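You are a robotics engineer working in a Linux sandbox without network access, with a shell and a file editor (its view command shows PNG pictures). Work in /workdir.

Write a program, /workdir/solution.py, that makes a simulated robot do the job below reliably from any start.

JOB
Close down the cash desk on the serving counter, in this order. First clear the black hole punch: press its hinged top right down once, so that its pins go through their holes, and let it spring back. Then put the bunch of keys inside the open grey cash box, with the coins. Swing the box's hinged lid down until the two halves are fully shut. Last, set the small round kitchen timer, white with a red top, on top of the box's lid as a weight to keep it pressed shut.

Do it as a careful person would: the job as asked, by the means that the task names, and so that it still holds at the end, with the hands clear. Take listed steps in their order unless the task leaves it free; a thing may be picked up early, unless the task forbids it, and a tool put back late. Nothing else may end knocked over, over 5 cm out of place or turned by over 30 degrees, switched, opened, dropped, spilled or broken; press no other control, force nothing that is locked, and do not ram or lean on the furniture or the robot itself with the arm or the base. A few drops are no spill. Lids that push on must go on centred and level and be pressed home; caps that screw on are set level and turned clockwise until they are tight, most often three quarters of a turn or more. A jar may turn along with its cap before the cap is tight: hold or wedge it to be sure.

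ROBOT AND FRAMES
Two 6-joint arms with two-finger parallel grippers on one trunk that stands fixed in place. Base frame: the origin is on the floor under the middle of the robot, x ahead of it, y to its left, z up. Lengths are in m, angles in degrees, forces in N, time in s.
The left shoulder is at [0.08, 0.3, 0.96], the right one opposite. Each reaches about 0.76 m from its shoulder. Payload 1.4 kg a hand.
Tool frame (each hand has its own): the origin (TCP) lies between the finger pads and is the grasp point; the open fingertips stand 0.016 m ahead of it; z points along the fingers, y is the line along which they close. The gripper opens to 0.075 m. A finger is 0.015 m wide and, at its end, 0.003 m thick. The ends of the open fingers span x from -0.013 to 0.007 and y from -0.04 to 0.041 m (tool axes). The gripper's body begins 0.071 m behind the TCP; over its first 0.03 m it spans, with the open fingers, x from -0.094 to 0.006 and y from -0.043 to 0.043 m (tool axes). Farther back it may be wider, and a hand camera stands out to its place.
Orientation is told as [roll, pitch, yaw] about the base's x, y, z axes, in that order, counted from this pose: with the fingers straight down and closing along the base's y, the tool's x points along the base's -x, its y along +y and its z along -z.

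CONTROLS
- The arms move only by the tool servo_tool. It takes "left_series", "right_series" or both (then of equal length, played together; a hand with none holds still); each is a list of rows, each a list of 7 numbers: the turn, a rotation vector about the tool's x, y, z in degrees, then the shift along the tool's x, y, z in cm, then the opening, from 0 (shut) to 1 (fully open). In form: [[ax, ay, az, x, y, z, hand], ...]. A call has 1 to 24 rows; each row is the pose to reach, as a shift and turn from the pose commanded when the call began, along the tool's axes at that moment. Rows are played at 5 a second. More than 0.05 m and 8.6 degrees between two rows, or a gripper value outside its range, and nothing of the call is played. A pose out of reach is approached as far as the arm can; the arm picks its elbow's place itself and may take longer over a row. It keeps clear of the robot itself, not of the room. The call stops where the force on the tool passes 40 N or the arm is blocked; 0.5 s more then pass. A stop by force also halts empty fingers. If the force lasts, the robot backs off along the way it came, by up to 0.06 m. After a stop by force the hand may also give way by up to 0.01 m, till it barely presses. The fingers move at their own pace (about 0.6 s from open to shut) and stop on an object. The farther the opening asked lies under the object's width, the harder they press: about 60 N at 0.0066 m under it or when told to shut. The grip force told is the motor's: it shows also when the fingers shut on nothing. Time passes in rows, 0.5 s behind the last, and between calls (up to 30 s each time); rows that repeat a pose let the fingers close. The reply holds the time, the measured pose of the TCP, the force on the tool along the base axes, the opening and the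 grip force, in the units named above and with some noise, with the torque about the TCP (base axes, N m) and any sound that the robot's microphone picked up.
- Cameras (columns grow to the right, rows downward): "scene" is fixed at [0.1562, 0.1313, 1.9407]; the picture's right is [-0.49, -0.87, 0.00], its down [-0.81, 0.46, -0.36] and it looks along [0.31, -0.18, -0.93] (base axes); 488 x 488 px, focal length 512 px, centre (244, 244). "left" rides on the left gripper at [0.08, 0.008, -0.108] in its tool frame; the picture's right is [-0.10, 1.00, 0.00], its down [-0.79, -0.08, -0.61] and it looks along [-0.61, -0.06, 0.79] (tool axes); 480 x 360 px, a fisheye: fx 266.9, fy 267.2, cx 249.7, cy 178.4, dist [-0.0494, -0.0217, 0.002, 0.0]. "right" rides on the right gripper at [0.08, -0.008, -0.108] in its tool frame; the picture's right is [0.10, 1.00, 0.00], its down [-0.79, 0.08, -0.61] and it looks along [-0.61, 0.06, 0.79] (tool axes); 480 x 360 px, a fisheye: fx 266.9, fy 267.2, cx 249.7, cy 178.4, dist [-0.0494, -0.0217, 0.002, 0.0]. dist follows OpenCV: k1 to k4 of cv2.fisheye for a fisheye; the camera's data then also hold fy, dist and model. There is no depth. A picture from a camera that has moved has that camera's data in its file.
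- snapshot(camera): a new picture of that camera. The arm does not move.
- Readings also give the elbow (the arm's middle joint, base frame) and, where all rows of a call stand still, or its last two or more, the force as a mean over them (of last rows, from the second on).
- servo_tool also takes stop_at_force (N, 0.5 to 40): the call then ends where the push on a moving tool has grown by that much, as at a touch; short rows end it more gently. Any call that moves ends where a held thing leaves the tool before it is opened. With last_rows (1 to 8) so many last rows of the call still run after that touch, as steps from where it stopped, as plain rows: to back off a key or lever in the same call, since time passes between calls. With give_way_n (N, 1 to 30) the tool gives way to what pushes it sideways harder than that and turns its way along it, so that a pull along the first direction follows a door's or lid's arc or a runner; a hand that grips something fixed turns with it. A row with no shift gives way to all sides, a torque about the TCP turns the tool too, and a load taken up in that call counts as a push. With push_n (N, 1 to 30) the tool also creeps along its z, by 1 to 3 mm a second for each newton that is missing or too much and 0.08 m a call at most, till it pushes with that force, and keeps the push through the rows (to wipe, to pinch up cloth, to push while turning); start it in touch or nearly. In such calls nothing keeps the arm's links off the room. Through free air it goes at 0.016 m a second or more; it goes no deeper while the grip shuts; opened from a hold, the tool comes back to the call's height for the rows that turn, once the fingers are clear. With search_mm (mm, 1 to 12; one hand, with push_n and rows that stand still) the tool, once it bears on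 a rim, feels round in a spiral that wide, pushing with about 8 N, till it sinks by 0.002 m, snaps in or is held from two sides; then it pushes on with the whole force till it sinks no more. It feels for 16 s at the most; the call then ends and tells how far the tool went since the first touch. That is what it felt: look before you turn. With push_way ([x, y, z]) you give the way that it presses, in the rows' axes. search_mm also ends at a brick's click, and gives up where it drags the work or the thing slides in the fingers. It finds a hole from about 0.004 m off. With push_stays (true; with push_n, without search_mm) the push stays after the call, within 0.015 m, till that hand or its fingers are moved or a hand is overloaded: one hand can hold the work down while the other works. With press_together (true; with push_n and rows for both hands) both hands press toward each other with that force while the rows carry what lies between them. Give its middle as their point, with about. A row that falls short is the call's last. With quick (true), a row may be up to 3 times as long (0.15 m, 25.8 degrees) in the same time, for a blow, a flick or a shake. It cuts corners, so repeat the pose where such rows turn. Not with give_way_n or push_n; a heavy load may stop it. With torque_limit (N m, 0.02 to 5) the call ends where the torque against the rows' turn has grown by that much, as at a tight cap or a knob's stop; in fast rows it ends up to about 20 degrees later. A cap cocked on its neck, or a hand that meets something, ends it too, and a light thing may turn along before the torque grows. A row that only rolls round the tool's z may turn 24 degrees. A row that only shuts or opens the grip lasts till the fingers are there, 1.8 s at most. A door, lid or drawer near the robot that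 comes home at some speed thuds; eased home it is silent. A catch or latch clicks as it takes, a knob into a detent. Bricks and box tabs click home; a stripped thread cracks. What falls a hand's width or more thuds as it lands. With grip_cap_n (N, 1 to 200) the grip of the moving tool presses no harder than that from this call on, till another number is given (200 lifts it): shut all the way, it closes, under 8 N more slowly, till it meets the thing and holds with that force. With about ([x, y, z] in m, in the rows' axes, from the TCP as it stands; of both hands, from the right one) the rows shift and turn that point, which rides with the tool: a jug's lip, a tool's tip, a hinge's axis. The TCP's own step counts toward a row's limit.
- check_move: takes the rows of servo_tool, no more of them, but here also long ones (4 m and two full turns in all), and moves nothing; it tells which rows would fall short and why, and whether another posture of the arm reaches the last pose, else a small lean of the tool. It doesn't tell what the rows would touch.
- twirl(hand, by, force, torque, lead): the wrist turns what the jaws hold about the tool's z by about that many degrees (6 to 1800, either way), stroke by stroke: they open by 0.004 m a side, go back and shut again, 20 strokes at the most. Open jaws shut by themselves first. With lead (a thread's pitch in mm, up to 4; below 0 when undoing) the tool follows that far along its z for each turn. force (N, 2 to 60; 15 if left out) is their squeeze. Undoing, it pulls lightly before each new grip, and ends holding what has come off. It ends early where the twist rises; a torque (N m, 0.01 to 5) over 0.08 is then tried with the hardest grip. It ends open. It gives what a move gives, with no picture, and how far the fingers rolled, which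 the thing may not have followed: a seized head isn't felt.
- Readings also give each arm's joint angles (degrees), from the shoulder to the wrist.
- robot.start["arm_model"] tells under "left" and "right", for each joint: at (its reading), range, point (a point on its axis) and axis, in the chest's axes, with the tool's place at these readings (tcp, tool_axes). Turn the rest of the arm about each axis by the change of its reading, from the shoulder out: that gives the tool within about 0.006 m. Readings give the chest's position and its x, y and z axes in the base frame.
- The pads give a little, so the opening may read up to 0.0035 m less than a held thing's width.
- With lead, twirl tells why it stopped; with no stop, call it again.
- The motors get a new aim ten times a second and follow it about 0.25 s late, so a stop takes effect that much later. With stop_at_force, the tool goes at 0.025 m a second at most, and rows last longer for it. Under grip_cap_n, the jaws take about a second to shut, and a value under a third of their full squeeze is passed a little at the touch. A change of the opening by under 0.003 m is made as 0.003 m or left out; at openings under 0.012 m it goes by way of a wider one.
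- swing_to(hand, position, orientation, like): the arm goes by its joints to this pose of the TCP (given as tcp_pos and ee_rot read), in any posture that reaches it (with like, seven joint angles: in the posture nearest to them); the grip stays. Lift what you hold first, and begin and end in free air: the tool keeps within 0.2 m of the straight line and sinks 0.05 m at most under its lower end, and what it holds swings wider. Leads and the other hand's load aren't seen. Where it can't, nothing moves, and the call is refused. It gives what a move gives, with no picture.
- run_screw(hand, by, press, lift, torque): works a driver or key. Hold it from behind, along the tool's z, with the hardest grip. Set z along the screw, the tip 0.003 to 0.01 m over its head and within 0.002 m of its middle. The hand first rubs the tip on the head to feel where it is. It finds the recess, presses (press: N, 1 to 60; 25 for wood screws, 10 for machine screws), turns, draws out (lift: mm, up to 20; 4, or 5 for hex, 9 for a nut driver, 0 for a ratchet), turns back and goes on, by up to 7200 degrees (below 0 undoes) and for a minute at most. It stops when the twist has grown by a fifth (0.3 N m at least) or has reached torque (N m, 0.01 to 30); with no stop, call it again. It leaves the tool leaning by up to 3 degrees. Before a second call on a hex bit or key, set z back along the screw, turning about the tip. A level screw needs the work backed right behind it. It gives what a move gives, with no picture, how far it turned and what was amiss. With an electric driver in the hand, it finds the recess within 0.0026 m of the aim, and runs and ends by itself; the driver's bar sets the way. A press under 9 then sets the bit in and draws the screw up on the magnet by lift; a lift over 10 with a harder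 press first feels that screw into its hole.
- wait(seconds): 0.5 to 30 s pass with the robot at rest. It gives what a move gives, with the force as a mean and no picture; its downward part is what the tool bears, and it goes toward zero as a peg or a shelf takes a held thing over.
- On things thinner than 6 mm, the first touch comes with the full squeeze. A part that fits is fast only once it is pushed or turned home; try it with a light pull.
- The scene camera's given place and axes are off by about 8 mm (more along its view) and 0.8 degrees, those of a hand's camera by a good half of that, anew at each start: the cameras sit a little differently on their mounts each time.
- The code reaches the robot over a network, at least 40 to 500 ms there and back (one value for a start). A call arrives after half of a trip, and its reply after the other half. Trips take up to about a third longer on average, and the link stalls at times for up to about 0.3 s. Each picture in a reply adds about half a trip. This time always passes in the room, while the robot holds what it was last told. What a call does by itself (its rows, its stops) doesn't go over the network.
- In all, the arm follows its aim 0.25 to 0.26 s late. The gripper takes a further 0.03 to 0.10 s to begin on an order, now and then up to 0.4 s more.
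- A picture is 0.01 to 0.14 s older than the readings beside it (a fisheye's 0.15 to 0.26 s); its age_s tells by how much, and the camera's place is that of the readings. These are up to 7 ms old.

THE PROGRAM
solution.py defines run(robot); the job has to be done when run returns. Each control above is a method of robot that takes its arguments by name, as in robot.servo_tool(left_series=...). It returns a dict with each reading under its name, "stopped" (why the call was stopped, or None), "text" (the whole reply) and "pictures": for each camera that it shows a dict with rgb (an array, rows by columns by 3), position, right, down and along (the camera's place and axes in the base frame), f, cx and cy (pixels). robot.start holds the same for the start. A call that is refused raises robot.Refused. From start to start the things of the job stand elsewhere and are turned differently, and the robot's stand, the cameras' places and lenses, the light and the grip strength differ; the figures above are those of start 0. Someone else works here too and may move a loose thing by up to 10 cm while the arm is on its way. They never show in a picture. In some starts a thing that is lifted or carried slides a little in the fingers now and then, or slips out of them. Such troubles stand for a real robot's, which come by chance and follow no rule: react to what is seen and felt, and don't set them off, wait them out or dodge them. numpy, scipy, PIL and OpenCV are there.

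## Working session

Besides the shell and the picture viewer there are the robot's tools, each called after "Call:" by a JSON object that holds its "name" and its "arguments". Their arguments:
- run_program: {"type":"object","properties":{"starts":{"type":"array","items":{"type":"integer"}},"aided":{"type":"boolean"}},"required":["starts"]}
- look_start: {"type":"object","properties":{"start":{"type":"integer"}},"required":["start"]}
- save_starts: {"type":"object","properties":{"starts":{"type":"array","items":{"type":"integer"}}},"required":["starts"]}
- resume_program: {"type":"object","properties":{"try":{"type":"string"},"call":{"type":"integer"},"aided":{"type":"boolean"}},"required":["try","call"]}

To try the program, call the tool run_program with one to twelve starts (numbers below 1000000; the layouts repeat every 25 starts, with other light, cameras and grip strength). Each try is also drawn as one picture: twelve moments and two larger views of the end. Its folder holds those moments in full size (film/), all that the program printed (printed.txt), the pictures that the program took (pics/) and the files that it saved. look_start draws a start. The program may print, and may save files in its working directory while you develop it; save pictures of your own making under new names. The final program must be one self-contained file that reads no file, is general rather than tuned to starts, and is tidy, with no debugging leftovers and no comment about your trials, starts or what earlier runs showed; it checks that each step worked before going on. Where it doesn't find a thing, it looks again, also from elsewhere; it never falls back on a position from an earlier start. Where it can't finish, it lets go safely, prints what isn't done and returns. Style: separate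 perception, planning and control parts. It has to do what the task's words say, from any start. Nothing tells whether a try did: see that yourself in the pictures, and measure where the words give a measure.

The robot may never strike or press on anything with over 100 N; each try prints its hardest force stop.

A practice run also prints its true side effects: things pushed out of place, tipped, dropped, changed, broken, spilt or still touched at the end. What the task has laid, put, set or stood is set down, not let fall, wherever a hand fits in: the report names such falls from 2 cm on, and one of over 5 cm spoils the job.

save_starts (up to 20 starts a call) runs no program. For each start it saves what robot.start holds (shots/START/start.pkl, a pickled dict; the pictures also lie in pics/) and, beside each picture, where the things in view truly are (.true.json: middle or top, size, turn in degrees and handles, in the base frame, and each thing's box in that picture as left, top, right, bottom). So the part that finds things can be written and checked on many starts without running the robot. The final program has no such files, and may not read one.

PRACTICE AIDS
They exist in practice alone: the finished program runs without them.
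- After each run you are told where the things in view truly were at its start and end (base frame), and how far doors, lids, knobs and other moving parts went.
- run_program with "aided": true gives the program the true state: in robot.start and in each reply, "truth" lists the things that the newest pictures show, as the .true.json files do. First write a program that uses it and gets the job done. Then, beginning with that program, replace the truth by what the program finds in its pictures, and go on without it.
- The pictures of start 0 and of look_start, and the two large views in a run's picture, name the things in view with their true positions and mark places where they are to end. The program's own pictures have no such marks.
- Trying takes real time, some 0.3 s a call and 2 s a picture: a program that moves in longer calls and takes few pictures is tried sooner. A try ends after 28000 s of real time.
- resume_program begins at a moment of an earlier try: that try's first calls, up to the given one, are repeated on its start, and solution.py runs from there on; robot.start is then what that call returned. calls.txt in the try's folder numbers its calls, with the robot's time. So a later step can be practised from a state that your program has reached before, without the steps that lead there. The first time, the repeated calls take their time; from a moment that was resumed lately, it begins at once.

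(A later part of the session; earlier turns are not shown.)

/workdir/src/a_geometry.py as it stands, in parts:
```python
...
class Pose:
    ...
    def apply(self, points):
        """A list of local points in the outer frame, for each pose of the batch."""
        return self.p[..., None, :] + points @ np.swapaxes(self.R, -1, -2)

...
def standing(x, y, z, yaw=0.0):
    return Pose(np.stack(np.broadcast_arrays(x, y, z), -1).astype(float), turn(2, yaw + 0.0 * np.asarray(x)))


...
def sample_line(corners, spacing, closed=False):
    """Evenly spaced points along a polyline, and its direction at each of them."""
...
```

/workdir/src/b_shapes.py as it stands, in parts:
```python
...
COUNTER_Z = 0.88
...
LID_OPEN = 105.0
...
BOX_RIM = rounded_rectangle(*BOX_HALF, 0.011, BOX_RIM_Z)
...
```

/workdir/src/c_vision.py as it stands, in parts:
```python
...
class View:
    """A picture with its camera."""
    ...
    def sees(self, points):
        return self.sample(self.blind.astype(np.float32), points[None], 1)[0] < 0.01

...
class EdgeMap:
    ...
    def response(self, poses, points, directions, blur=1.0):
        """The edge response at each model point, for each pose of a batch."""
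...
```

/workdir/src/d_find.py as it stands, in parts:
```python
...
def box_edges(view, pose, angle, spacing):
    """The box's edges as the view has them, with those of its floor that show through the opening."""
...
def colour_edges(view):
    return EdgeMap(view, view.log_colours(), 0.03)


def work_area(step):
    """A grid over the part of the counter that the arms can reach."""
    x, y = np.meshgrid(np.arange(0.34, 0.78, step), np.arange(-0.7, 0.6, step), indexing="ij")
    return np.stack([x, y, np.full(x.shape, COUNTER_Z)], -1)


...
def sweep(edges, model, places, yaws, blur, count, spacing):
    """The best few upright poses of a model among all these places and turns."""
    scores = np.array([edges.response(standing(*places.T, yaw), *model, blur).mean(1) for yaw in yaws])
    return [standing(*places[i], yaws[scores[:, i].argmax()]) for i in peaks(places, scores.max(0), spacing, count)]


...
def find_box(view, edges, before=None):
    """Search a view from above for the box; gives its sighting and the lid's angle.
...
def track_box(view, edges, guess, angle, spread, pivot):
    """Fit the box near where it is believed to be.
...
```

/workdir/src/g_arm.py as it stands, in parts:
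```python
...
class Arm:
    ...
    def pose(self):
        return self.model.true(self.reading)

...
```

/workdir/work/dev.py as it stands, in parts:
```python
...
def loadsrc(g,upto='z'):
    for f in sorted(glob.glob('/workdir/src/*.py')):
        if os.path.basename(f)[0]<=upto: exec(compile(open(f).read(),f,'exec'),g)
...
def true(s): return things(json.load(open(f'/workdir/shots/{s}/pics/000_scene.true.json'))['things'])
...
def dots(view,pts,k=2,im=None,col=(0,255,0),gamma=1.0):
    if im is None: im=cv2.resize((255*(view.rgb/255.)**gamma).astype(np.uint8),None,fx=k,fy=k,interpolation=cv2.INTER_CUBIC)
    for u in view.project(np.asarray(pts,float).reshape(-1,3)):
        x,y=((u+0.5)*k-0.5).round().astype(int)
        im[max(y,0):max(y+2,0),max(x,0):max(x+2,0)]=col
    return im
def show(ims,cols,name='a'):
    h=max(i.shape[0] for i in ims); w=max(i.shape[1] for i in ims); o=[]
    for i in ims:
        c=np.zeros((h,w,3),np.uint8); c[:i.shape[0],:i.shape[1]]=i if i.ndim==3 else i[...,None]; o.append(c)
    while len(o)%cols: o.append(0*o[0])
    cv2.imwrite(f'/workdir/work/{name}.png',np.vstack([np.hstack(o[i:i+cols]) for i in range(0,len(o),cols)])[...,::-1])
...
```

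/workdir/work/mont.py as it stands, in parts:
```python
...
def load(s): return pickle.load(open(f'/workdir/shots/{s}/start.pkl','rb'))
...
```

View /workdir/work/m.png

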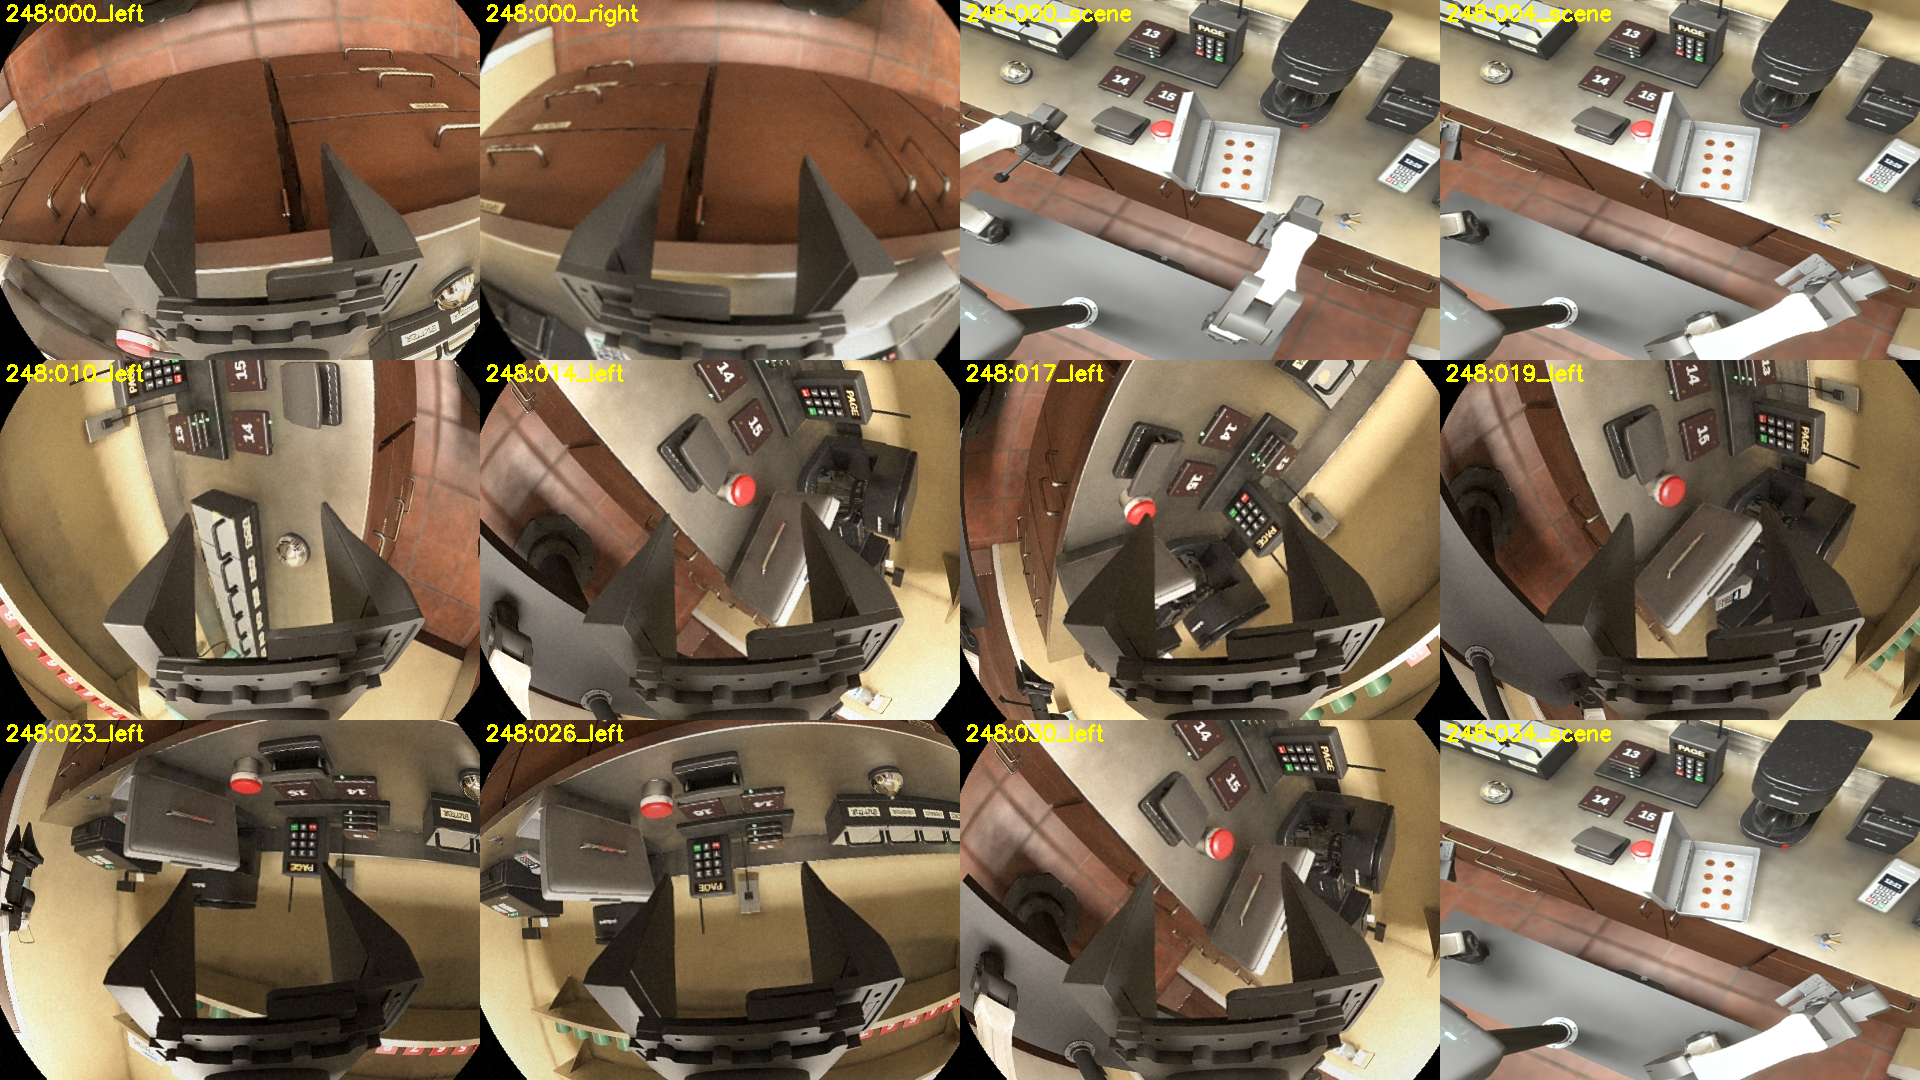

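```bash
cd /workdir && cat src/c_vision.py src/d_find.py
```

```text
# ======================================================================================
# Perception
# ======================================================================================

# What a fit's match has to gain for a correction as large as the expected one.
PRIOR = 0.003


class View:
    """A picture with its camera."""

    def __init__(self, picture):
        self.rgb = picture["rgb"]
        u, _, v = np.linalg.svd(np.array([picture["right"], picture["down"], picture["along"]], float).T)
        self.pose = Pose(np.array(picture["position"], float), u @ v)
        self.focal = np.array([picture["f"], picture.get("fy", picture["f"])])
        self.centre = np.array([picture["cx"], picture["cy"]]) - 0.5
        self.lens = np.array(picture["dist"]) if picture.get("model") == "fisheye" else None
        rows, cols = np.indices(self.rgb.shape[:2])
        self.blind = (self.lens is not None) & (np.hypot(cols - self.centre[0], rows - self.centre[1]) > self.focal[0])

    def _stretch(self, angle):
        k, s = self.lens, angle * angle
        return 1 + s * (k[0] + s * (k[1] + s * (k[2] + s * k[3])))

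    def project(self, points):
        v = (points - self.pose.p) @ self.pose.R
        if self.lens is None:
            return v[..., :2] / np.maximum(v[..., 2:], 1e-3) * self.focal + self.centre
        off = np.hypot(v[..., 0], v[..., 1]) + 1e-12
        angle = np.minimum(np.arctan2(off, v[..., 2]), 1.5)
        return v[..., :2] * (angle * self._stretch(angle) / off)[..., None] * self.focal + self.centre

    def rays(self, pixels):
        flat = (np.asarray(pixels, float) - self.centre) / self.focal
        if self.lens is None:
            return unit(np.concatenate([flat, np.ones_like(flat[..., :1])], -1)) @ self.pose.R.T
        angle = radius = np.linalg.norm(flat, axis=-1, keepdims=True)
        for _ in range(10):
            angle = np.minimum(radius / self._stretch(angle), 1.5)
        return np.concatenate([unit(flat) * np.sin(angle), np.cos(angle)], -1) @ self.pose.R.T

    def on_level(self, pixels, z):
        rays = self.rays(pixels)
        return self.pose.p + rays * (z - self.pose.p[2]) / np.minimum(rays[..., 2:], -1e-3)

    def sample(self, image, points, outside=0):
        """The image's values at a two-dimensional array of points."""
        pixels = self.project(points).astype(np.float32)
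        return cv2.remap(image, pixels, None, cv2.INTER_LINEAR, borderValue=outside)

    def sees(self, points):
        return self.sample(self.blind.astype(np.float32), points[None], 1)[0] < 0.01

    def cover(self, solids, pad):
        """Mark what lies behind these solids as not seen."""
        mask = np.zeros(self.blind.shape, np.uint8)
        for solid in solids:
            border = self.project(sample_line(solid.outline(self.pose.p), 0.003, closed=True)[0])
            cv2.fillPoly(mask, [border.round().astype(np.int32)], 1)
        self.blind |= cv2.dilate(mask, cv2.getStructuringElement(cv2.MORPH_ELLIPSE, (2 * pad + 1,) * 2)) > 0

    def cover_balls(self, centres, radii):
        corners = unit(RNG.normal(size=(60, 3)))
        self.cover([Solid(centre + radius * corners) for centre, radius in zip(centres, radii)], 2)

    def log_colours(self):
        return np.log(cv2.GaussianBlur(self.rgb.astype(np.float32), (0, 0), 0.8) + 25.0)


class EdgeMap:
    """How well each pixel passes for an edge of each direction, at several blurs.

    With `signed`, only edges count where the image falls toward the outside of a shape.
    """
    BINS = 24
    BLURS = (8.0, 4.0, 2.0, 1.0)

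    def __init__(self, view, image, typical, signed=False):
        self.view = view
        image = np.atleast_3d(image)
        gx, gy = (np.atleast_3d(cv2.Scharr(image, cv2.CV_32F, *d, scale=1 / 32)) for d in ((1, 0), (0, 1)))
        xx, xy, yy = (gx * gx).mean(2), (gx * gy).mean(2), (gy * gy).mean(2)
        size = np.sqrt(xx + yy)
        if signed:
            facing = np.arctan2(-gy.mean(2), -gx.mean(2))
        else:
            facing = 0.5 * np.arctan2(2 * xy, xx - yy)
        rows, cols = np.indices(size.shape, dtype=np.float32)
        dx, dy = 1.5 * np.cos(facing), 1.5 * np.sin(facing)
        beside = np.maximum(*(cv2.remap(size, cols + s * dx, rows + s * dy, cv2.INTER_LINEAR) for s in (1, -1)))
        crest = np.clip((size - beside) / (0.15 * size + 1e-6) + 0.5, 0, 1)
        strength = crest * size ** 2 / (size ** 2 + typical ** 2) * ~view.blind
        layers = []
        for k in range(self.BINS if signed else self.BINS // 2):
            agree = np.cos(facing - np.float32(2 * np.pi * k / self.BINS))
            layers.append(strength * (np.maximum(agree, 0) if signed else agree) ** 16)
        self.height, self.count = size.shape[0], len(layers)
        self.maps = {blur: np.vstack([cv2.GaussianBlur(layer, (0, 0), blur) for layer in layers]) * (0.6 + blur)
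                     for blur in self.BLURS}

    def response(self, poses, points, directions, blur=1.0):
        """The edge response at each model point, for each pose of a batch."""
        pixels = self.view.project(poses.apply(points))
        way = self.view.project(poses.apply(points + 0.001 * directions)) - pixels
        layer = np.round(np.arctan2(-way[..., 0], way[..., 1]) * self.BINS / (2 * np.pi)) % self.count
        inside = (pixels[..., 1] > 0) & (pixels[..., 1] < self.height - 1)
        pixels[..., 1] += layer * self.height
        return inside * cv2.remap(self.maps[blur], pixels.astype(np.float32), None, cv2.INTER_LINEAR)


def search(score, spread, blurs, count):
    """The small correction that maximises score(batch, blur), by the cross-entropy method."""
    spread = np.asarray(spread, float)
    mean, shape = np.zeros(len(spread)), np.eye(len(spread))
    best = mean
    for blur in np.repeat(blurs, 4):
        batch = np.vstack([best, RNG.multivariate_normal(mean, shape, count)])
        value = score(batch * spread, blur) - PRIOR * (batch ** 2).sum(1)
        elite = batch[np.argsort(-value)[:count // 12]]
        best, mean = elite[0], elite.mean(0)
        shape = 1.6 * np.cov(elite.T) + 0.1 * shape
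    return best * spread


def visible_edges(solids, creases, eye, spacing):
    """Points and directions along the outlines of the solids and along sharp creases."""
    loops = [solid.outline(eye) for solid in solids] + list(creases)
    points, directions = (np.vstack(part) for part in zip(*(sample_line(c, spacing, True) for c in loops)))
    seen = ~np.any([solid.hides(points, eye, -0.0012) for solid in solids], axis=0)
    return points[seen], directions[seen]


@dataclass
class Sighting:
    """Where a thing was seen, how well its edges matched (0 to 1) and which share of them was in view."""
    pose: Pose
    match: float = 0.0
    share: float = 0.0

    @property
    def merit(self):
        return self.match * min(1.0, self.share / 0.6) ** 0.5


def fit(edges, model, guess, spread, pivot=None, blurs=EdgeMap.BLURS, count=500, bonus=None):
    """Move the model (points, directions) from `guess` onto the picture's edges.

    `spread` tells how far: turns about `pivot` (degrees), shifts along x and y, and along the line of sight.
    """
    pivot = guess.p if pivot is None else pivot
    ways = np.array([[1, 0, 0], [0, 1, 0], unit(edges.view.pose.p - guess.p)])

    def nudged(change):
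        axes = from_rotvec(change[..., :3])
        return Pose(pivot + change[..., 3:] @ ways + axes @ (guess.p - pivot), axes @ guess.R)

    def score(change, blur):
        poses = nudged(change)
        return edges.response(poses, *model, blur).mean(1) + (bonus(poses) if bonus else 0.0)

    return judge(edges, model, nudged(search(score, spread, blurs, count)))


def judge(edges, model, pose):
    seen = edges.view.sees(pose.apply(model[0]))
    response = edges.response(pose[None], *model)[0]
    return Sighting(pose, response[seen].sum() / max(seen.sum(), 1), seen.mean())


def seen_from(view, parts, pose, spacing):
    return visible_edges(*parts, pose.inverse().at(view.pose.p), spacing)


def box_edges(view, pose, angle, spacing):
    """The box's edges as the view has them, with those of its floor that show through the opening."""
    parts, eye = box_parts(angle), pose.inverse().at(view.pose.p)
    floor = sample_line(BOX_FLOOR, spacing, True)
    at_rim = floor[0] + (eye - floor[0]) * (BOX_RIM_Z - BOX_FLOOR_Z) / max(eye[2] - BOX_FLOOR_Z, 1e-3)
    seen = np.all(np.abs(at_rim[:, :2]) < BOX_HALF - 0.004, axis=1) & ~parts[0][1].hides(floor[0], eye, 0.0)
    return [np.vstack([outer, inner[seen]]) for outer, inner in zip(visible_edges(*parts, eye, spacing), floor)]


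def colour_edges(view):
    return EdgeMap(view, view.log_colours(), 0.03)


def work_area(step):
    """A grid over the part of the counter that the arms can reach."""
    x, y = np.meshgrid(np.arange(0.34, 0.78, step), np.arange(-0.7, 0.6, step), indexing="ij")
    return np.stack([x, y, np.full(x.shape, COUNTER_Z)], -1)


def peaks(points, values, spacing, count):
    """Indices of the highest values whose points lie at least `spacing` from each other."""
    chosen, values = [], np.array(values, float)
    while len(chosen) < count and np.isfinite(values.max()):
        chosen.append(values.argmax())
        values[np.linalg.norm(points - points[chosen[-1]], axis=-1) < spacing] = -np.inf
    return chosen


def sweep(edges, model, places, yaws, blur, count, spacing):
    """The best few upright poses of a model among all these places and turns."""
    scores = np.array([edges.response(standing(*places.T, yaw), *model, blur).mean(1) for yaw in yaws])
    return [standing(*places[i], yaws[scores[:, i].argmax()]) for i in peaks(places, scores.max(0), spacing, count)]


def flat_spread(shift, yaw):
    return [0.01, 0.01, yaw, shift, shift, 1e-5]


def find_box(view, edges, before=None):
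    """Search a view from above for the box; gives its sighting and the lid's angle.

    A box that has been seen `before` may have had its lid moved since. What stands higher than
    the shut lid, a raised lid or else the handle, tells the lid's angle.
    """
    def best_of(candidates):
        found = []
        for guess, angle in candidates:
            model = box_edges(view, guess, angle, 0.012)
            sighting = fit(edges, model, guess, flat_spread(0.005, 2.0), blurs=(2.0, 1.0), count=150)
            high = [part[model[0][:, 2] > LID_TOP_Z + 0.003] for part in model]
            found.append((sighting.merit + 0.5 * judge(edges, high, sighting.pose).merit, sighting.pose, angle))
        return max(found, key=lambda f: f[0])[1:]

    places = work_area(0.008).reshape(-1, 3)
    places = places[view.sees(places)]
    kinds = [(BOX_RIM, (LID_OPEN,))]
    if before is not None:
        kinds = [(BOX_RIM, (LID_OPEN, 95.0, 85.0, 75.0)), (lid_pose(0.0).apply(LID_SHOULDER), (0.0,))]
    candidates = []
    for top, angles in kinds:
        guesses = sweep(edges, sample_line(top, 0.025, True), places, np.arange(0, 180, 4.0), 2.0, 10, 0.025)
        guesses += [guess @ standing(0, 0, 0, 180) for guess in guesses]
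        if before is not None:
            guesses = [guess for guess in guesses if apart(guess, before)[1] < 45][:4] + [upright(before, COUNTER_Z)]
        candidates += product(guesses, angles)
    pose, angle = best_of(candidates)
    pose, _ = best_of((pose @ standing(x, y, 0), angle) for x, y in product(np.linspace(-0.02, 0.02, 5), repeat=2))
    return track_box(view, edges, pose, angle, [0.3, 0.3, 1.0, 0.005, 0.005, 0.01], pose.p), angle


def track_box(view, edges, guess, angle, spread, pivot):
    """Fit the box near where it is believed to be.

    Its edges lie close together, so several searches compete, and a shut box is first found by its outline.
    """
    def worth(sighting):
        change = sighting.pose @ guess.inverse()
        return sighting.match * sighting.share - PRIOR * np.sum(((change.at(pivot) - pivot) / spread[3]) ** 2
                                                                + (to_rotvec(change.R) / spread[2]) ** 2)

    model = box_edges(view, guess, angle, 0.01) if angle else seen_from(view, SHUT_BOX, guess, 0.01)
    searches = [(1.0, EdgeMap.BLURS)] + [(share, (4.0, 4.0, 2.0, 1.0)) for share in (1.0, 0.7, 0.7, 0.5)]
    fits = [fit(edges, model, guess, share * np.array(spread), pivot, blurs, 300) for share, blurs in searches]
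    rough = max(fits, key=worth)
    model = box_edges(view, rough.pose, angle, 0.006)
    return fit(edges, model, rough.pose, np.minimum(spread, [1, 1, 1, 0.003, 0.003, 0.003]), pivot, (2.0, 1.0, 1.0))


def dark_edges(view):
    return EdgeMap(view, -view.log_colours().mean(2), 0.06, signed=True)


def track_punch(view, guess):
    """Fit the punch near where it is believed to be, by its dark base and the dark gap under its raised lever."""
    edges = dark_edges(view)
    sighting = Sighting(guess)
    for spread, blurs in (([0.3, 0.3, 4.0, 0.008, 0.008, 0.002], EdgeMap.BLURS),
                          ([0.5, 0.5, 2.0, 0.003, 0.003, 0.003], (2.0, 1.0))):
        outline = seen_from(view, punch_parts(), sighting.pose, 0.003)
        low = outline[0][:, 2] < 0.012
        model = [np.vstack([part[low], lip]) for part, lip in zip(outline, sample_line(PUNCH_LIP, 0.003))]
        sighting = fit(edges, model, sighting.pose, spread, blurs=blurs)
    return sighting


def lever_is_up(view, punch):
    """Whether the lever's lip shows at the height where it rests."""
    rests = punch @ lever_pose(np.arange(-2.0, 3.0))
    return dark_edges(view).response(rests, *sample_line(PUNCH_LIP, 0.003), 2.0).mean(1).max() > 0.2


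def find_punch(view):
    """Search a view from above for the punch: dark all round its outline, and plain on top.

    Its raised end is taken to face the side of the counter from which it is used.
    """
    colours = view.log_colours()
    dark = dark_edges(view)
    places = work_area(0.008).reshape(-1, 3)
    places = places[view.sees(places)]
    foot = sample_line(rounded_rectangle(0.0525, 0.0575, 0.011, 0.02)[::-1], 0.015, True)
    top = PUNCH_PIVOT + np.array([(x, y, 0.008 - 0.45 * x) for x in np.linspace(-0.06, -0.01, 9)
                                  for y in np.linspace(-0.04, 0.04, 11)])
    found = []
    for pose in sweep(dark, foot, places, np.arange(-45, 45, 9.0), 4.0, 8, 0.06):
        model = seen_from(view, punch_parts(), pose, 0.005)
        sighting = fit(dark, model, pose, flat_spread(0.008, 6.0), blurs=(4.0, 2.0, 1.0), count=200)
        surface = view.sample(colours, sighting.pose.apply(top)[None])[0]
        mottled = np.diff(np.percentile(surface.mean(1), [10, 90]))[0]
        tinted = np.median(surface[:, 0] - 2 * surface[:, 1] + surface[:, 2])
        found.append(replace(sighting, match=sighting.match - 0.5 * max(mottled - 0.3, 0) - 2 * max(tinted - 0.06, 0)))
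    return max(found, key=lambda s: s.merit)


def redness(view):
    colours = view.log_colours()
    return colours[..., 0] - np.maximum(colours[..., 1], colours[..., 2]) - np.abs(colours[..., 1] - colours[..., 2])


def find_timer(view, level, depth_spread=1e-5):
    """Search for the timer's red cap, the timer standing at height `level`."""
    red = redness(view)
    edges = EdgeMap(view, red, 0.05, signed=True)
    mask = (red > 0.42) & (view.rgb[..., 0] > 60) & ~view.blind
    _, _, stats, centres = cv2.connectedComponentsWithStats(mask.astype(np.uint8))
    disc = np.vstack([circle(r, 0.057, 12) for r in (0.008, 0.016, 0.024)])
    found = [Sighting(standing(0, 0, level))]
    for index in 1 + np.argsort(-stats[1:, cv2.CC_STAT_AREA])[:8]:
        guess = standing(*view.on_level(centres[index], level + 0.055)[:2], level)
        if stats[index, cv2.CC_STAT_AREA] < 40 or not (0.3 < guess.p[0] < 0.85 and abs(guess.p[1]) < 0.75):
            continue
        model = seen_from(view, ([TIMER_CAP], []), guess, 0.003)
        sighting = fit(edges, model, guess, [0.01, 0.01, 0.01, 0.012, 0.012, depth_spread], count=300)
        inside = sighting.pose.apply(disc)
        inside = inside[view.sees(inside)]
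        filled = np.mean(view.sample(red, inside[None]) > 0.15) if len(inside) else 0.0
        found.append(replace(sighting, match=sighting.match * filled))
    return max(found, key=lambda s: s.merit)


def track_timer(view, guess, spread):
    """Fit the whole timer near where it is believed to be."""
    edges, sighting = colour_edges(view), Sighting(guess)
    for share, blurs in ((1.0, EdgeMap.BLURS), (0.4, (2.0, 1.0))):
        model = seen_from(view, ([TIMER], TIMER_SEAMS), sighting.pose, 0.003)
        sighting = fit(edges, model, sighting.pose, share * np.array(spread), sighting.pose.at(0.03 * UP), blurs)
    cap = sighting.pose.apply(TIMER_CAP_SIDE)
    near_side = cap[np.argsort(np.linalg.norm(cap - view.pose.p, axis=1))[:5]]
    return sighting if np.median(view.sample(redness(view), near_side[None])) > 0.15 else Sighting(guess)


def find_keys(view, edges, level, depth_spread=1e-5):
    """Search for the keys at height `level`: a small blue patch with three blades beside it."""
    colours = view.log_colours()
    blue = colours[..., 2] - 0.5 * (colours[..., 0] + colours[..., 1])
    grid = work_area(0.002) * [1, 1, 0] + level * UP
    top_view = view.sample(blue, grid)
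    background = (cv2.medianBlur(np.uint8(np.clip(top_view * 200 + 128, 0, 255)), 21) - 128.0) / 200
    patches = cv2.GaussianBlur(top_view, (0, 0), 1.5) - background
    patches[view.sample(view.blind.astype(np.float32), grid, 1) > 0] = -np.inf
    model = key_edges()
    beside = sample_line(circle(0.052, 0.0), 0.008, True)[0]
    found = [Sighting(standing(0, 0, level))]
    yaws = turn(2, np.arange(0, 360, 6.0))
    places = grid.reshape(-1, 3)
    for spot, head in product(places[peaks(places, patches.ravel(), 0.03, 6)], KEY_BLUE):
        around = np.median(view.sample(blue, spot + beside[None]))

        def blueness(poses):
            return np.clip(view.sample(blue, poses.apply(head)).mean(1) - around, 0, 0.3)

        middle = view.on_level(view.project(spot), level + head[0, 2])
        poses = Pose(middle - yaws @ head.mean(0), yaws)
        blurs = (4.0, 2.0, 1.0) if np.linalg.norm(spot - view.pose.p) < 0.001 * view.focal[0] else (2.0, 1.0, 1.0)
        rough = edges.response(poses, *model, blurs[0]).mean(1)
        for i in peaks(poses.R[:, 0], rough, 0.3, 3):
            sighting = fit(edges, model, poses[i], [0.01, 0.01, 6.0, 0.003, 0.003, depth_spread],
                           blurs=blurs, count=250, bonus=blueness)
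            crossed = judge(edges, (model[0], np.cross(model[1], UP)), sighting.pose).match
            found.append(replace(sighting, match=sighting.match - crossed + 0.5 * blueness(sighting.pose[None])[0]))
    return max(found, key=lambda s: s.merit)


def find_fingers(view, width):
    """Where a hand's camera sees its own fingers; the view's pose is its told place in the tool frame."""
    edges, model = colour_edges(view), finger_edges(width)
    guesses = [standing(*view.pose.R @ [0.0, down, along])
               for down, along in product((-0.005, 0.0, 0.005), (-0.01, 0.0, 0.01))]
    fits = [fit(edges, model, guess, [0.2] * 3 + [0.003] * 3, blurs=(4.0, 2.0, 1.0), count=400) for guess in guesses]
    return max(fits, key=lambda s: s.match)
```

```bash
cd /workdir && cat > work/t_248.py <<'EOF'
import sys; sys.path.insert(0,'/workdir/work')
from dev import *
g={}; loadsrc(g,'g'); g['log']=lambda *a:None; globals().update({k:v for k,v in g.items() if not k.startswith('__')})
def pic(path):
    p=json.load(open(path+'.json')); p['rgb']=cv2.imread(path+'.png')[...,::-1].copy(); return p
ims=[]
for name in ('004_scene','034_scene','174_scene'):
    v=View(pic('/workdir/runs/031_start248/pics/'+name)); e=colour_edges(v)
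    s,lid=find_box(v,e)
    print(name,s.pose.p,s.pose.yaw,s.match,s.share,s.merit,lid)
    im=dots(v,s.pose.apply(box_edges(v,s.pose,lid,0.004)[0]))
    places = work_area(0.008).reshape(-1, 3); places = places[v.sees(places)]
    for q in sweep(e, sample_line(BOX_RIM, 0.025, True), places, np.arange(0, 180, 4.0), 2.0, 14, 0.025):
        print('    ',q.p.round(3),round(q.yaw), e.response(q[None],*sample_line(BOX_RIM,0.025,True),2.0).mean().round(3))
    for yaw in (17,17+90,17-90,17+180):
        t=track_box(v,e,standing(0.529,-0.113,COUNTER_Z,yaw),LID_OPEN,[0.3,0.3,1.5,0.01,0.01,0.01],np.array([0.529,-0.113,COUNTER_Z]))
        print('  true',yaw,t.pose.p.round(3),t.pose.yaw,t.match,t.share)
        if yaw==17: im=dots(v,t.pose.apply(box_edges(v,t.pose,lid,0.004)[0]),im=im,col=(255,0,255))
    ims.append(im)
show(ims[:2],2)
EOF
OMP_NUM_THREADS=1 python3 work/t_248.py; sed -n 30,75p src/b_shapes.py; cat work/t_box3.py | head -50; ls shots | wc -l
```

```text
004_scene [0.49591319 0.27686464 0.87449582] 89.06292770957023 0.38334307754248903 1.0 0.38334307754248903 105.0
     [ 0.532 -0.116  0.88 ] 16 0.502
     [0.676 0.22  0.88 ] 88 0.421
     [ 0.508 -0.124  0.88 ] 16 0.384
     [0.492 0.276 0.88 ] 88 0.365
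     [ 0.556 -0.108  0.88 ] 16 0.355
     [0.676 0.188 0.88 ] 88 0.352
     [0.716 0.22  0.88 ] 88 0.335
     [0.684 0.244 0.88 ] 88 0.334
     [0.636 0.164 0.88 ] 176 0.332
     [0.676 0.124 0.88 ] 88 0.33
     [0.676 0.156 0.88 ] 88 0.328
     [0.492 0.164 0.88 ] 88 0.327
     [ 0.58 -0.1   0.88] 16 0.321
     [0.628 0.196 0.88 ] 16 0.319
  true 17 [ 0.535 -0.11   0.897] 16.811517155874625 0.47649062526682034 1.0
  true 107 [ 0.534 -0.123  0.881] 106.51894150510091 0.17295700464493188 1.0
  true -73 [ 0.539 -0.081  0.89 ] -73.67355777206312 0.18728947262112186 1.0
  true 197 [ 0.543 -0.108  0.883] -163.45560691151013 0.29292635057793287 1.0
034_scene [0.49600854 0.27730979 0.87410951] 89.05448050187077 0.38577859443530704 1.0 0.38577859443530704 105.0
     [ 0.532 -0.116  0.88 ] 16 0.5
     [0.676 0.22  0.88 ] 88 0.42
     [ 0.508 -0.124  0.88 ] 16 0.383
     [0.492 0.276 0.88 ] 88 0.366
     [ 0.556 -0.108  0.88 ] 16 0.354
     [0.676 0.188 0.88 ] 88 0.352
     [0.684 0.244 0.88 ] 88 0.333
     [0.716 0.22  0.88 ] 88 0.332
     [0.676 0.124 0.88 ] 88 0.331
     [0.636 0.164 0.88 ] 176 0.331
     [0.676 0.156 0.88 ] 88 0.329
     [0.492 0.156 0.88 ] 88 0.326
     [ 0.58 -0.1   0.88] 16 0.321
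     [0.628 0.196 0.88 ] 16 0.32
  true 17 [ 0.535 -0.11   0.895] 16.704947446296384 0.47250803365876537 1.0
  true 107 [ 0.534 -0.122  0.88 ] 106.41648536870062 0.17061531150734033 1.0
  true -73 [ 0.539 -0.081  0.889] -73.67424014818098 0.18460502350073066 1.0
  true 197 [ 0.543 -0.108  0.883] -163.42736892213247 0.29224017925184387 1.0
174_scene [0.49682378 0.27788336 0.87095195] 89.08308060854472 0.38893439755802267 1.0 0.38893439755802267 105.0
     [ 0.532 -0.116  0.88 ] 16 0.501
     [0.676 0.22  0.88 ] 88 0.419
     [ 0.508 -0.124  0.88 ] 16 0.384
     [0.492 0.276 0.88 ] 88 0.366
     [ 0.556 -0.108  0.88 ] 16 0.353
     [0.676 0.188 0.88 ] 88 0.352
     [0.716 0.22  0.88 ] 88 0.336
     [0.684 0.244 0.88 ] 88 0.332
     [0.636 0.164 0.88 ] 176 0.332
     [0.676 0.124 0.88 ] 88 0.33
     [0.676 0.156 0.88 ] 88 0.329
     [0.492 0.164 0.88 ] 88 0.328
     [ 0.58 -0.1   0.88] 16 0.319
     [0.628 0.196 0.88 ] 16 0.319
  true 17 [ 0.535 -0.109  0.896] 16.633928353953646 0.47696713893833137 1.0
  true 107 [ 0.535 -0.122  0.877] 106.53677805766314 0.17081216665414664 1.0
  true -73 [ 0.539 -0.081  0.889] -73.6611941594948 0.18550595070818346 1.0
  true 197 [ 0.544 -0.108  0.881] -163.42734163878555 0.28853194439997437 1.0

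def finger_edges(width):
    """The fingers' silhouette as their own camera sees it."""
    lines = [sample_line(np.vstack([c[2::-1, 0], c[:3, 2]]), 0.002)
             for c in (finger_corners(side, width) for side in (1, -1))]
    return [np.vstack(part) for part in zip(*lines)]


# The box's frame: x along the hinge, y from the front to the hinge, origin under its middle.
BOX_HALF = np.array([0.125, 0.084])
BOX_RIM_Z = 0.053
BOX_FLOOR_Z = 0.0055
COIN_TOP_Z = 0.006
HINGE = np.array([0.0, 0.086, 0.054])
LID_THICK = 0.0305
LID_TOP_Z = HINGE[2] + LID_THICK
LID_OPEN = 105.0
HANDLE_HALF = np.array([0.055, 0.005])
BOX_RIM = rounded_rectangle(*BOX_HALF, 0.011, BOX_RIM_Z)
BOX_BASE = Solid(BOX_RIM, rounded_rectangle(0.119, 0.0765, 0.011, 0.001))
BOX_FLOOR = rounded_rectangle(0.1175, 0.0748, 0.008, BOX_FLOOR_Z)
LID_RIM = rounded_rectangle(*BOX_HALF, 0.011, 0.0)
LID_SHOULDER = rounded_rectangle(0.1228, 0.0812, 0.011, 0.0237)
LID = Solid(LID_RIM, LID_SHOULDER, rounded_rectangle(0.111, 0.070, 0.011, LID_THICK))
HANDLE = Solid(cuboid((-0.045, 0.045), (-0.002, 0.002), (LID_THICK + 0.005, LID_THICK + 0.009)))


def lid_pose(angle):
    """The lid's frame in the box's frame; its origin is the middle of the lid's rim."""
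    axes = turn(0, -np.asarray(angle, float))
    return Pose(HINGE - axes @ (HINGE * [1, 1, 0]), axes)


def box_parts(angle):
    """The solids of the box with its lid at this angle, and its sharp rims."""
    lid = lid_pose(angle)
    return [BOX_BASE, LID.moved(lid), HANDLE.moved(lid)], [BOX_RIM, lid.apply(LID_RIM), lid.apply(LID_SHOULDER)]


SHUT_BOX = [Solid(BOX_BASE.points, lid_pose(0.0).apply(LID.points)), HANDLE.moved(lid_pose(0.0))], []


# The punch's frame: x from the lever's raised end to its hinge.
PUNCH_PIVOT = np.array([0.029, 0.0, 0.034])
PUNCH_CREST = np.array([-0.042, 0.0, 0.0725])
PUNCH_LIP = np.array([[-0.045, 0.045, 0.0613], [-0.045, -0.045, 0.0613]])
from dev import *; loadsrc(globals(),'f')
if sys.argv[1]=='old': exec(open('d_find_old.txt').read())
np.set_printoptions(precision=1,suppress=True)
bad=n=0; t=time.time()
for D in sorted(glob.glob('/workdir/runs/02[234]_*')+glob.glob('/workdir/runs/01[78]_*')):
    VS=[V for V in pickle.load(open(D+'/views.pkl','rb')) if V['cam']=='scene']
    for V,k in ((VS[0],5),(VS[-1],2))[:len(VS)]:
        v,_,d=rebuild(globals(),V); e=colour_edges(v)
        R=[find_box(v,e,d.box) for _ in range(k)]; b=max(R,key=lambda r:r[0].merit)
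        for s,a in R:
            n+=1; off=np.linalg.norm(v.project(s.pose.p)-v.project(b[0].pose.p))*2
            if off>4 or a!=b[1] or s.merit<.44: bad+=1; print(D[-12:],V['n'],f'off {off:.0f} merit {s.merit:.2f} best {b[0].merit:.2f}',a,b[1],flush=True)
print(sys.argv[1],bad,'of',n,f'{(time.time()-t)/n:.1f}s each')
40
```

View /workdir/work/a.png

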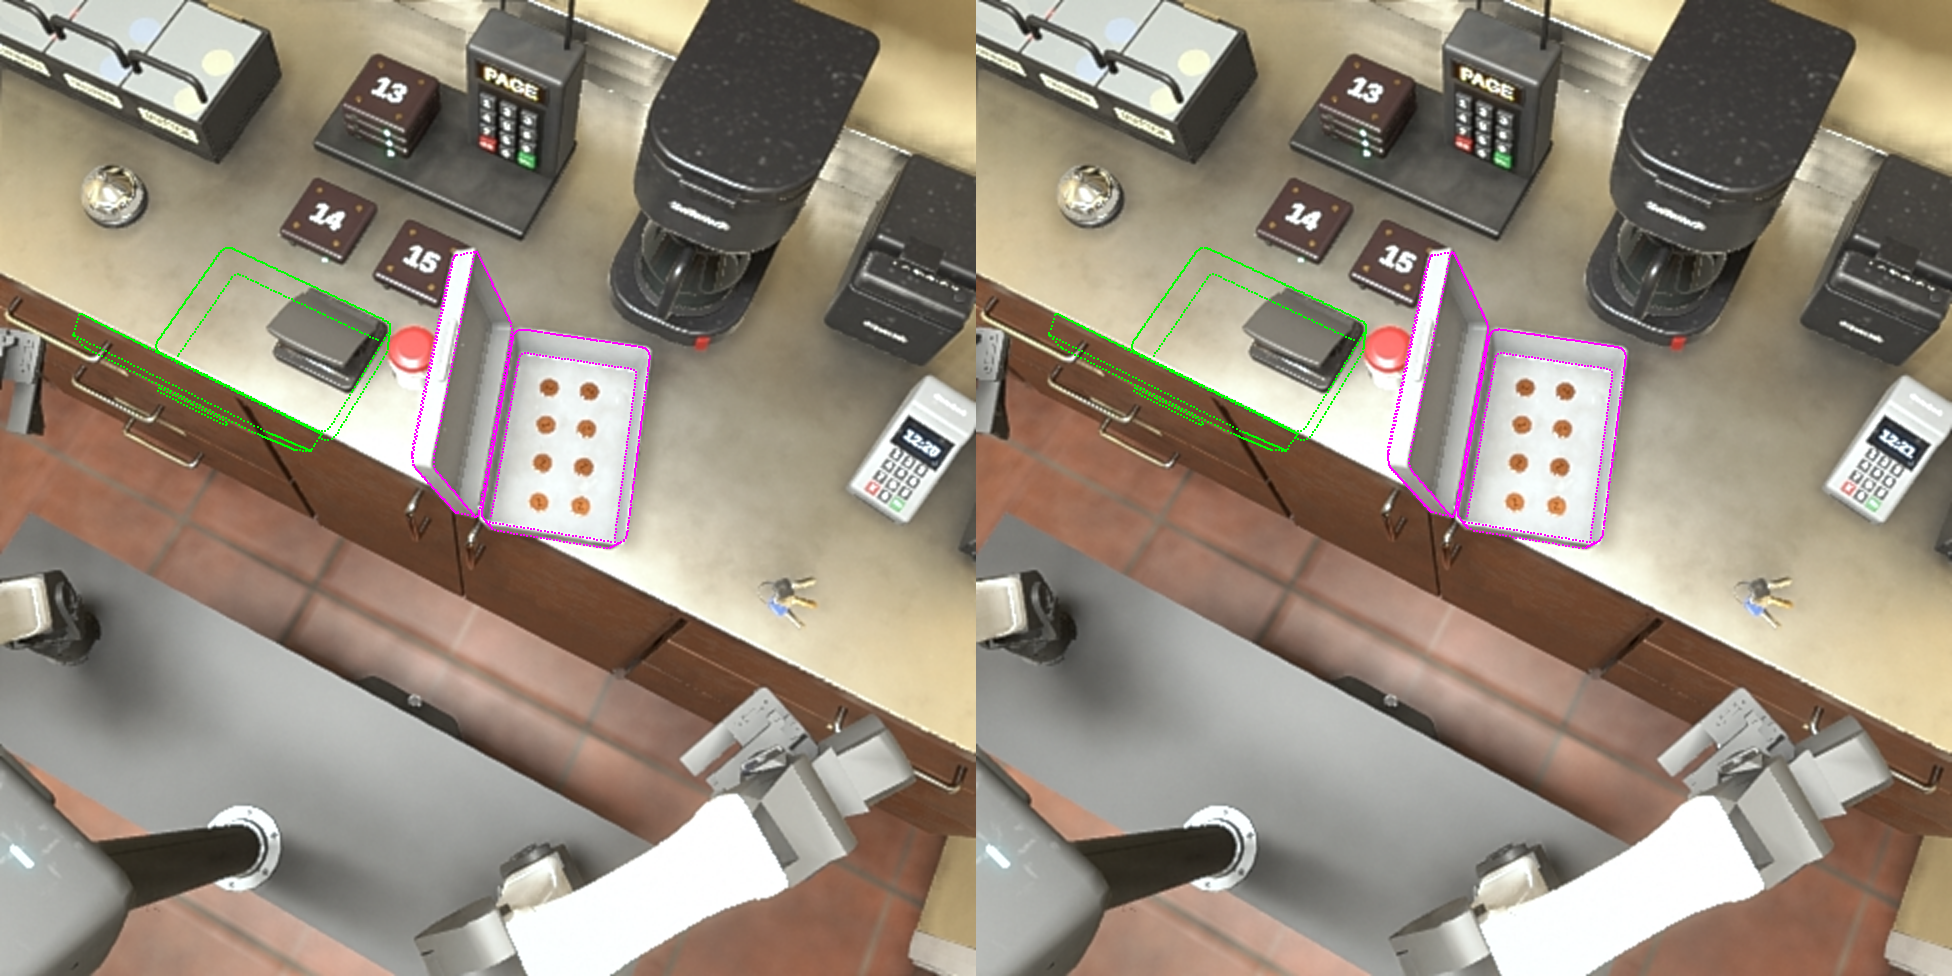

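Call:
{"name": "save_starts", "arguments": {"starts": [300,301,302,303,304,305,306,307,308,309,310,311,312,313,314,315,316,317,318,319]}}

```text
shots/300: start.pkl, pics/000_scene.true.json, pics/000_right.true.json, pics/000_left.true.json
shots/301: start.pkl, pics/000_scene.true.json, pics/000_right.true.json, pics/000_left.true.json
shots/302: start.pkl, pics/000_scene.true.json, pics/000_right.true.json, pics/000_left.true.json
shots/303: start.pkl, pics/000_scene.true.json, pics/000_right.true.json, pics/000_left.true.json
shots/304: start.pkl, pics/000_scene.true.json, pics/000_right.true.json, pics/000_left.true.json
shots/305: start.pkl, pics/000_scene.true.json, pics/000_right.true.json, pics/000_left.true.json
shots/306: start.pkl, pics/000_scene.true.json, pics/000_right.true.json, pics/000_left.true.json
shots/307: start.pkl, pics/000_scene.true.json, pics/000_right.true.json, pics/000_left.true.json
shots/308: start.pkl, pics/000_scene.true.json, pics/000_right.true.json, pics/000_left.true.json
shots/309: start.pkl, pics/000_scene.true.json, pics/000_right.true.json, pics/000_left.true.json
shots/310: start.pkl, pics/000_scene.true.json, pics/000_right.true.json, pics/000_left.true.json
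shots/311: start.pkl, pics/000_scene.true.json, pics/000_right.true.json, pics/000_left.true.json
shots/312: start.pkl, pics/000_scene.true.json, pics/000_right.true.json, pics/000_left.true.json
shots/313: start.pkl, pics/000_scene.true.json, pics/000_right.true.json, pics/000_left.true.json
shots/314: start.pkl, pics/000_scene.true.json, pics/000_right.true.json, pics/000_left.true.json
shots/315: start.pkl, pics/000_scene.true.json, pics/000_right.true.json, pics/000_left.true.json
shots/316: start.pkl, pics/000_scene.true.json, pics/000_right.true.json, pics/000_left.true.json
shots/317: start.pkl, pics/000_scene.true.json, pics/000_right.true.json, pics/000_left.true.json
shots/318: start.pkl, pics/000_scene.true.json, pics/000_right.true.json, pics/000_left.true.json
shots/319: start.pkl, pics/000_scene.true.json, pics/000_right.true.json, pics/000_left.true.json
```

```bash
cd /workdir && ls shots | sort -n | tr '\n' ' '; echo; ls runs | sed 's/.*start//' | sort -n | uniq | wc -l; cat work/t_scene.py; cat work/ed.py; cat work/final.py; python3 - <<'EOF'
import sys; sys.path.insert(0,'/workdir/work')
from dev import *
for s in (23,3,28,303):
    try:
        t=true(s); print(s,{k:(t[k]['centre'],t[k].get('yaw', t[k].get('turn'))) for k in ('cash box','kitchen timer','hole punch','bunch of keys') if k in t})
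    except Exception as e: print(s,e)
print(true(23)['cash box'])
EOF
```

```text
0 1 2 3 4 5 6 7 8 9 10 11 12 13 14 15 16 17 18 19 20 21 22 23 24 25 26 27 28 29 30 31 32 33 34 35 36 37 38 39 300 301 302 303 304 305 306 307 308 309 310 311 312 313 314 315 316 317 318 319 
108
from t_plan import *
# scene finders on saved starts, arms masked at their start poses
for s in map(int,sys.argv[1:]):
    S=start(s); v=View(S['pictures']['scene']); D=desk_of(s)
    for h in SIDES:
        R=Rotation.from_euler('xyz',S[h+'_ee_rot'],degrees=True).as_matrix()@FINGERS_DOWN; P=Pose(np.array(S[h+'_tcp_pos']),R)
        v.cover([x.moved(P) for x in hand_solids(.075)],3); v.cover_balls(*A[h].balls(P))
    t=time.time(); E=colour_edges(v); b,_=find_box(v,E); fix=D.box@b.pose.inverse(); v.pose=fix@v.pose
    kin=find_keys(v,E,.884)
    v.cover([p.moved(D.box) for p in box_parts(105)[0]],1)
    o=f'{s:2d} box {b.merit:.2f} {1000*np.linalg.norm(b.pose.p-D.box.p):.0f} {(b.pose.yaw-D.box.yaw+180)%360-180:.0f}'
    for n,k in (('punch',find_punch(v)),('timer',find_timer(v,.88)),('keys',find_keys(v,E,.88)),('keys',kin)):
        T=getattr(D,n); o+=f' | {n} {k.merit:.2f} '+('?' if T is None else f'{1000*np.linalg.norm(k.pose.p-T.p):.0f}')
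    print(o,D.over_box(kin.pose,0),f'{time.time()-t:.1f}s',flush=True)
def sub(f,a,b,n=1):
    s=open(f).read(); assert s.count(a)>=1,(f,a); open(f,'w').write(s.replace(a,b) if n==0 else s.replace(a,b,n))
def cut(f,a,b,new):
    s=open(f).read(); i=s.index(a); j=s.index(b,i) if b else len(s); open(f,'w').write(s[:i]+new+s[j:])
import glob,re,ast,sys
s=''.join(open(f).read() for f in sorted(glob.glob('/workdir/src/*.py')))
s=''.join(l for l in s.splitlines(True) if not re.match(r'\s*log\(',l) and '# DEBUG' not in l and l.strip()!='watch(job)')
i=s.index('    try:\n        for index, (step, _)')
body=s[i:].split('\n')[1:]
body=body[:body.index('    finally:')]
s=s[:i]+'\n'.join(l[4:] for l in body)+'\n'
t=ast.parse(s); open('/workdir/solution.py','w').write(s)
names=[n.id for n in ast.walk(t) if isinstance(n,ast.Name) and isinstance(n.ctx,ast.Load)]+[n.attr for n in ast.walk(t) if isinstance(n,ast.Attribute) and isinstance(n.ctx,ast.Load)]
for n in ast.walk(t):
    if isinstance(n,(ast.FunctionDef,ast.ClassDef)):
        if n.name not in names and not n.name.startswith('__'): print('unused',n.name)
    if isinstance(n,ast.FunctionDef):
        loads={m.id for m in ast.walk(n) if isinstance(m,ast.Name) and isinstance(m.ctx,ast.Load)}
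        for v in {m.id for m in ast.walk(n) if isinstance(m,ast.Name) and isinstance(m.ctx,ast.Store)}|{a.arg for a in n.args.args}:
            if v not in loads and v not in('_','self'): print('unused local',n.name,v)
    if isinstance(n,ast.Name) and isinstance(n.ctx,ast.Store) and n.id.isupper() and n.id not in names: print('unused const',n.id)
    if isinstance(n,ast.Attribute) and isinstance(n.ctx,ast.Store) and n.attr not in names: print('unused attr',n.attr)
    if isinstance(n,(ast.Import,ast.ImportFrom)):
        for a in n.names:
            if (a.asname or a.name) not in names: print('unused import',a.name)
print(len(s.splitlines()),'lines; over 130:',sum(len(l)>130 for l in s.splitlines()),'over 120:',sum(len(l)>120 for l in s.splitlines()))
23 {'cash box': ([0.529, -0.113, 0.906], 17.0), 'kitchen timer': ([0.54, 0.099, 0.897], 85.0), 'hole punch': ([0.52, 0.21, 0.899], -90.0), 'bunch of keys': ([0.479, -0.424, 0.883], -80.0)}
3 {'cash box': ([0.522, -0.209, 0.906], -176.0), 'kitchen timer': ([0.559, 0.036, 0.897], 26.0), 'hole punch': ([0.52, 0.16, 0.899], -90.0), 'bunch of keys': ([0.532, -0.506, 0.883], -152.0)}
28 {'cash box': ([0.522, -0.209, 0.906], -176.0), 'kitchen timer': ([0.559, 0.036, 0.897], 26.0), 'hole punch': ([0.52, 0.16, 0.899], -90.0), 'bunch of keys': ([0.532, -0.506, 0.883], -152.0)}
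303 {'cash box': ([0.522, -0.209, 0.906], -176.0), 'kitchen timer': ([0.559, 0.036, 0.897], 26.0), 'hole punch': ([0.52, 0.16, 0.899], -90.0), 'bunch of keys': ([0.532, -0.506, 0.883], -152.0)}
{'name': 'cash box', 'centre': [0.529, -0.113, 0.906], 'size': [0.25, 0.168, 0.053], 'yaw': 17.0, 'tilt': 0, 'foot_top_z': [0.88, 0.933], 'box': [250, 177, 377, 305]}
```

Call:
{"name": "save_starts", "arguments": {"starts": [320,321,322,323,324,325,326,327,328,329,330,331,332,333,334,335,336,337,338,339]}}

```text
shots/320: start.pkl, pics/000_scene.true.json, pics/000_right.true.json, pics/000_left.true.json
shots/321: start.pkl, pics/000_scene.true.json, pics/000_right.true.json, pics/000_left.true.json
shots/322: start.pkl, pics/000_scene.true.json, pics/000_right.true.json, pics/000_left.true.json
shots/323: start.pkl, pics/000_scene.true.json, pics/000_right.true.json, pics/000_left.true.json
shots/324: start.pkl, pics/000_scene.true.json, pics/000_right.true.json, pics/000_left.true.json
shots/325: start.pkl, pics/000_scene.true.json, pics/000_right.true.json, pics/000_left.true.json
shots/326: start.pkl, pics/000_scene.true.json, pics/000_right.true.json, pics/000_left.true.json
shots/327: start.pkl, pics/000_scene.true.json, pics/000_right.true.json, pics/000_left.true.json
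shots/328: start.pkl, pics/000_scene.true.json, pics/000_right.true.json, pics/000_left.true.json
shots/329: start.pkl, pics/000_scene.true.json, pics/000_right.true.json, pics/000_left.true.json
shots/330: start.pkl, pics/000_scene.true.json, pics/000_right.true.json, pics/000_left.true.json
shots/331: start.pkl, pics/000_scene.true.json, pics/000_right.true.json, pics/000_left.true.json
shots/332: start.pkl, pics/000_scene.true.json, pics/000_right.true.json, pics/000_left.true.json
shots/333: start.pkl, pics/000_scene.true.json, pics/000_right.true.json, pics/000_left.true.json
shots/334: start.pkl, pics/000_scene.true.json, pics/000_right.true.json, pics/000_left.true.json
shots/335: start.pkl, pics/000_scene.true.json, pics/000_right.true.json, pics/000_left.true.json
shots/336: start.pkl, pics/000_scene.true.json, pics/000_right.true.json, pics/000_left.true.json
shots/337: start.pkl, pics/000_scene.true.json, pics/000_right.true.json, pics/000_left.true.json
shots/338: start.pkl, pics/000_scene.true.json, pics/000_right.true.json, pics/000_left.true.json
shots/339: start.pkl, pics/000_scene.true.json, pics/000_right.true.json, pics/000_left.true.json
```

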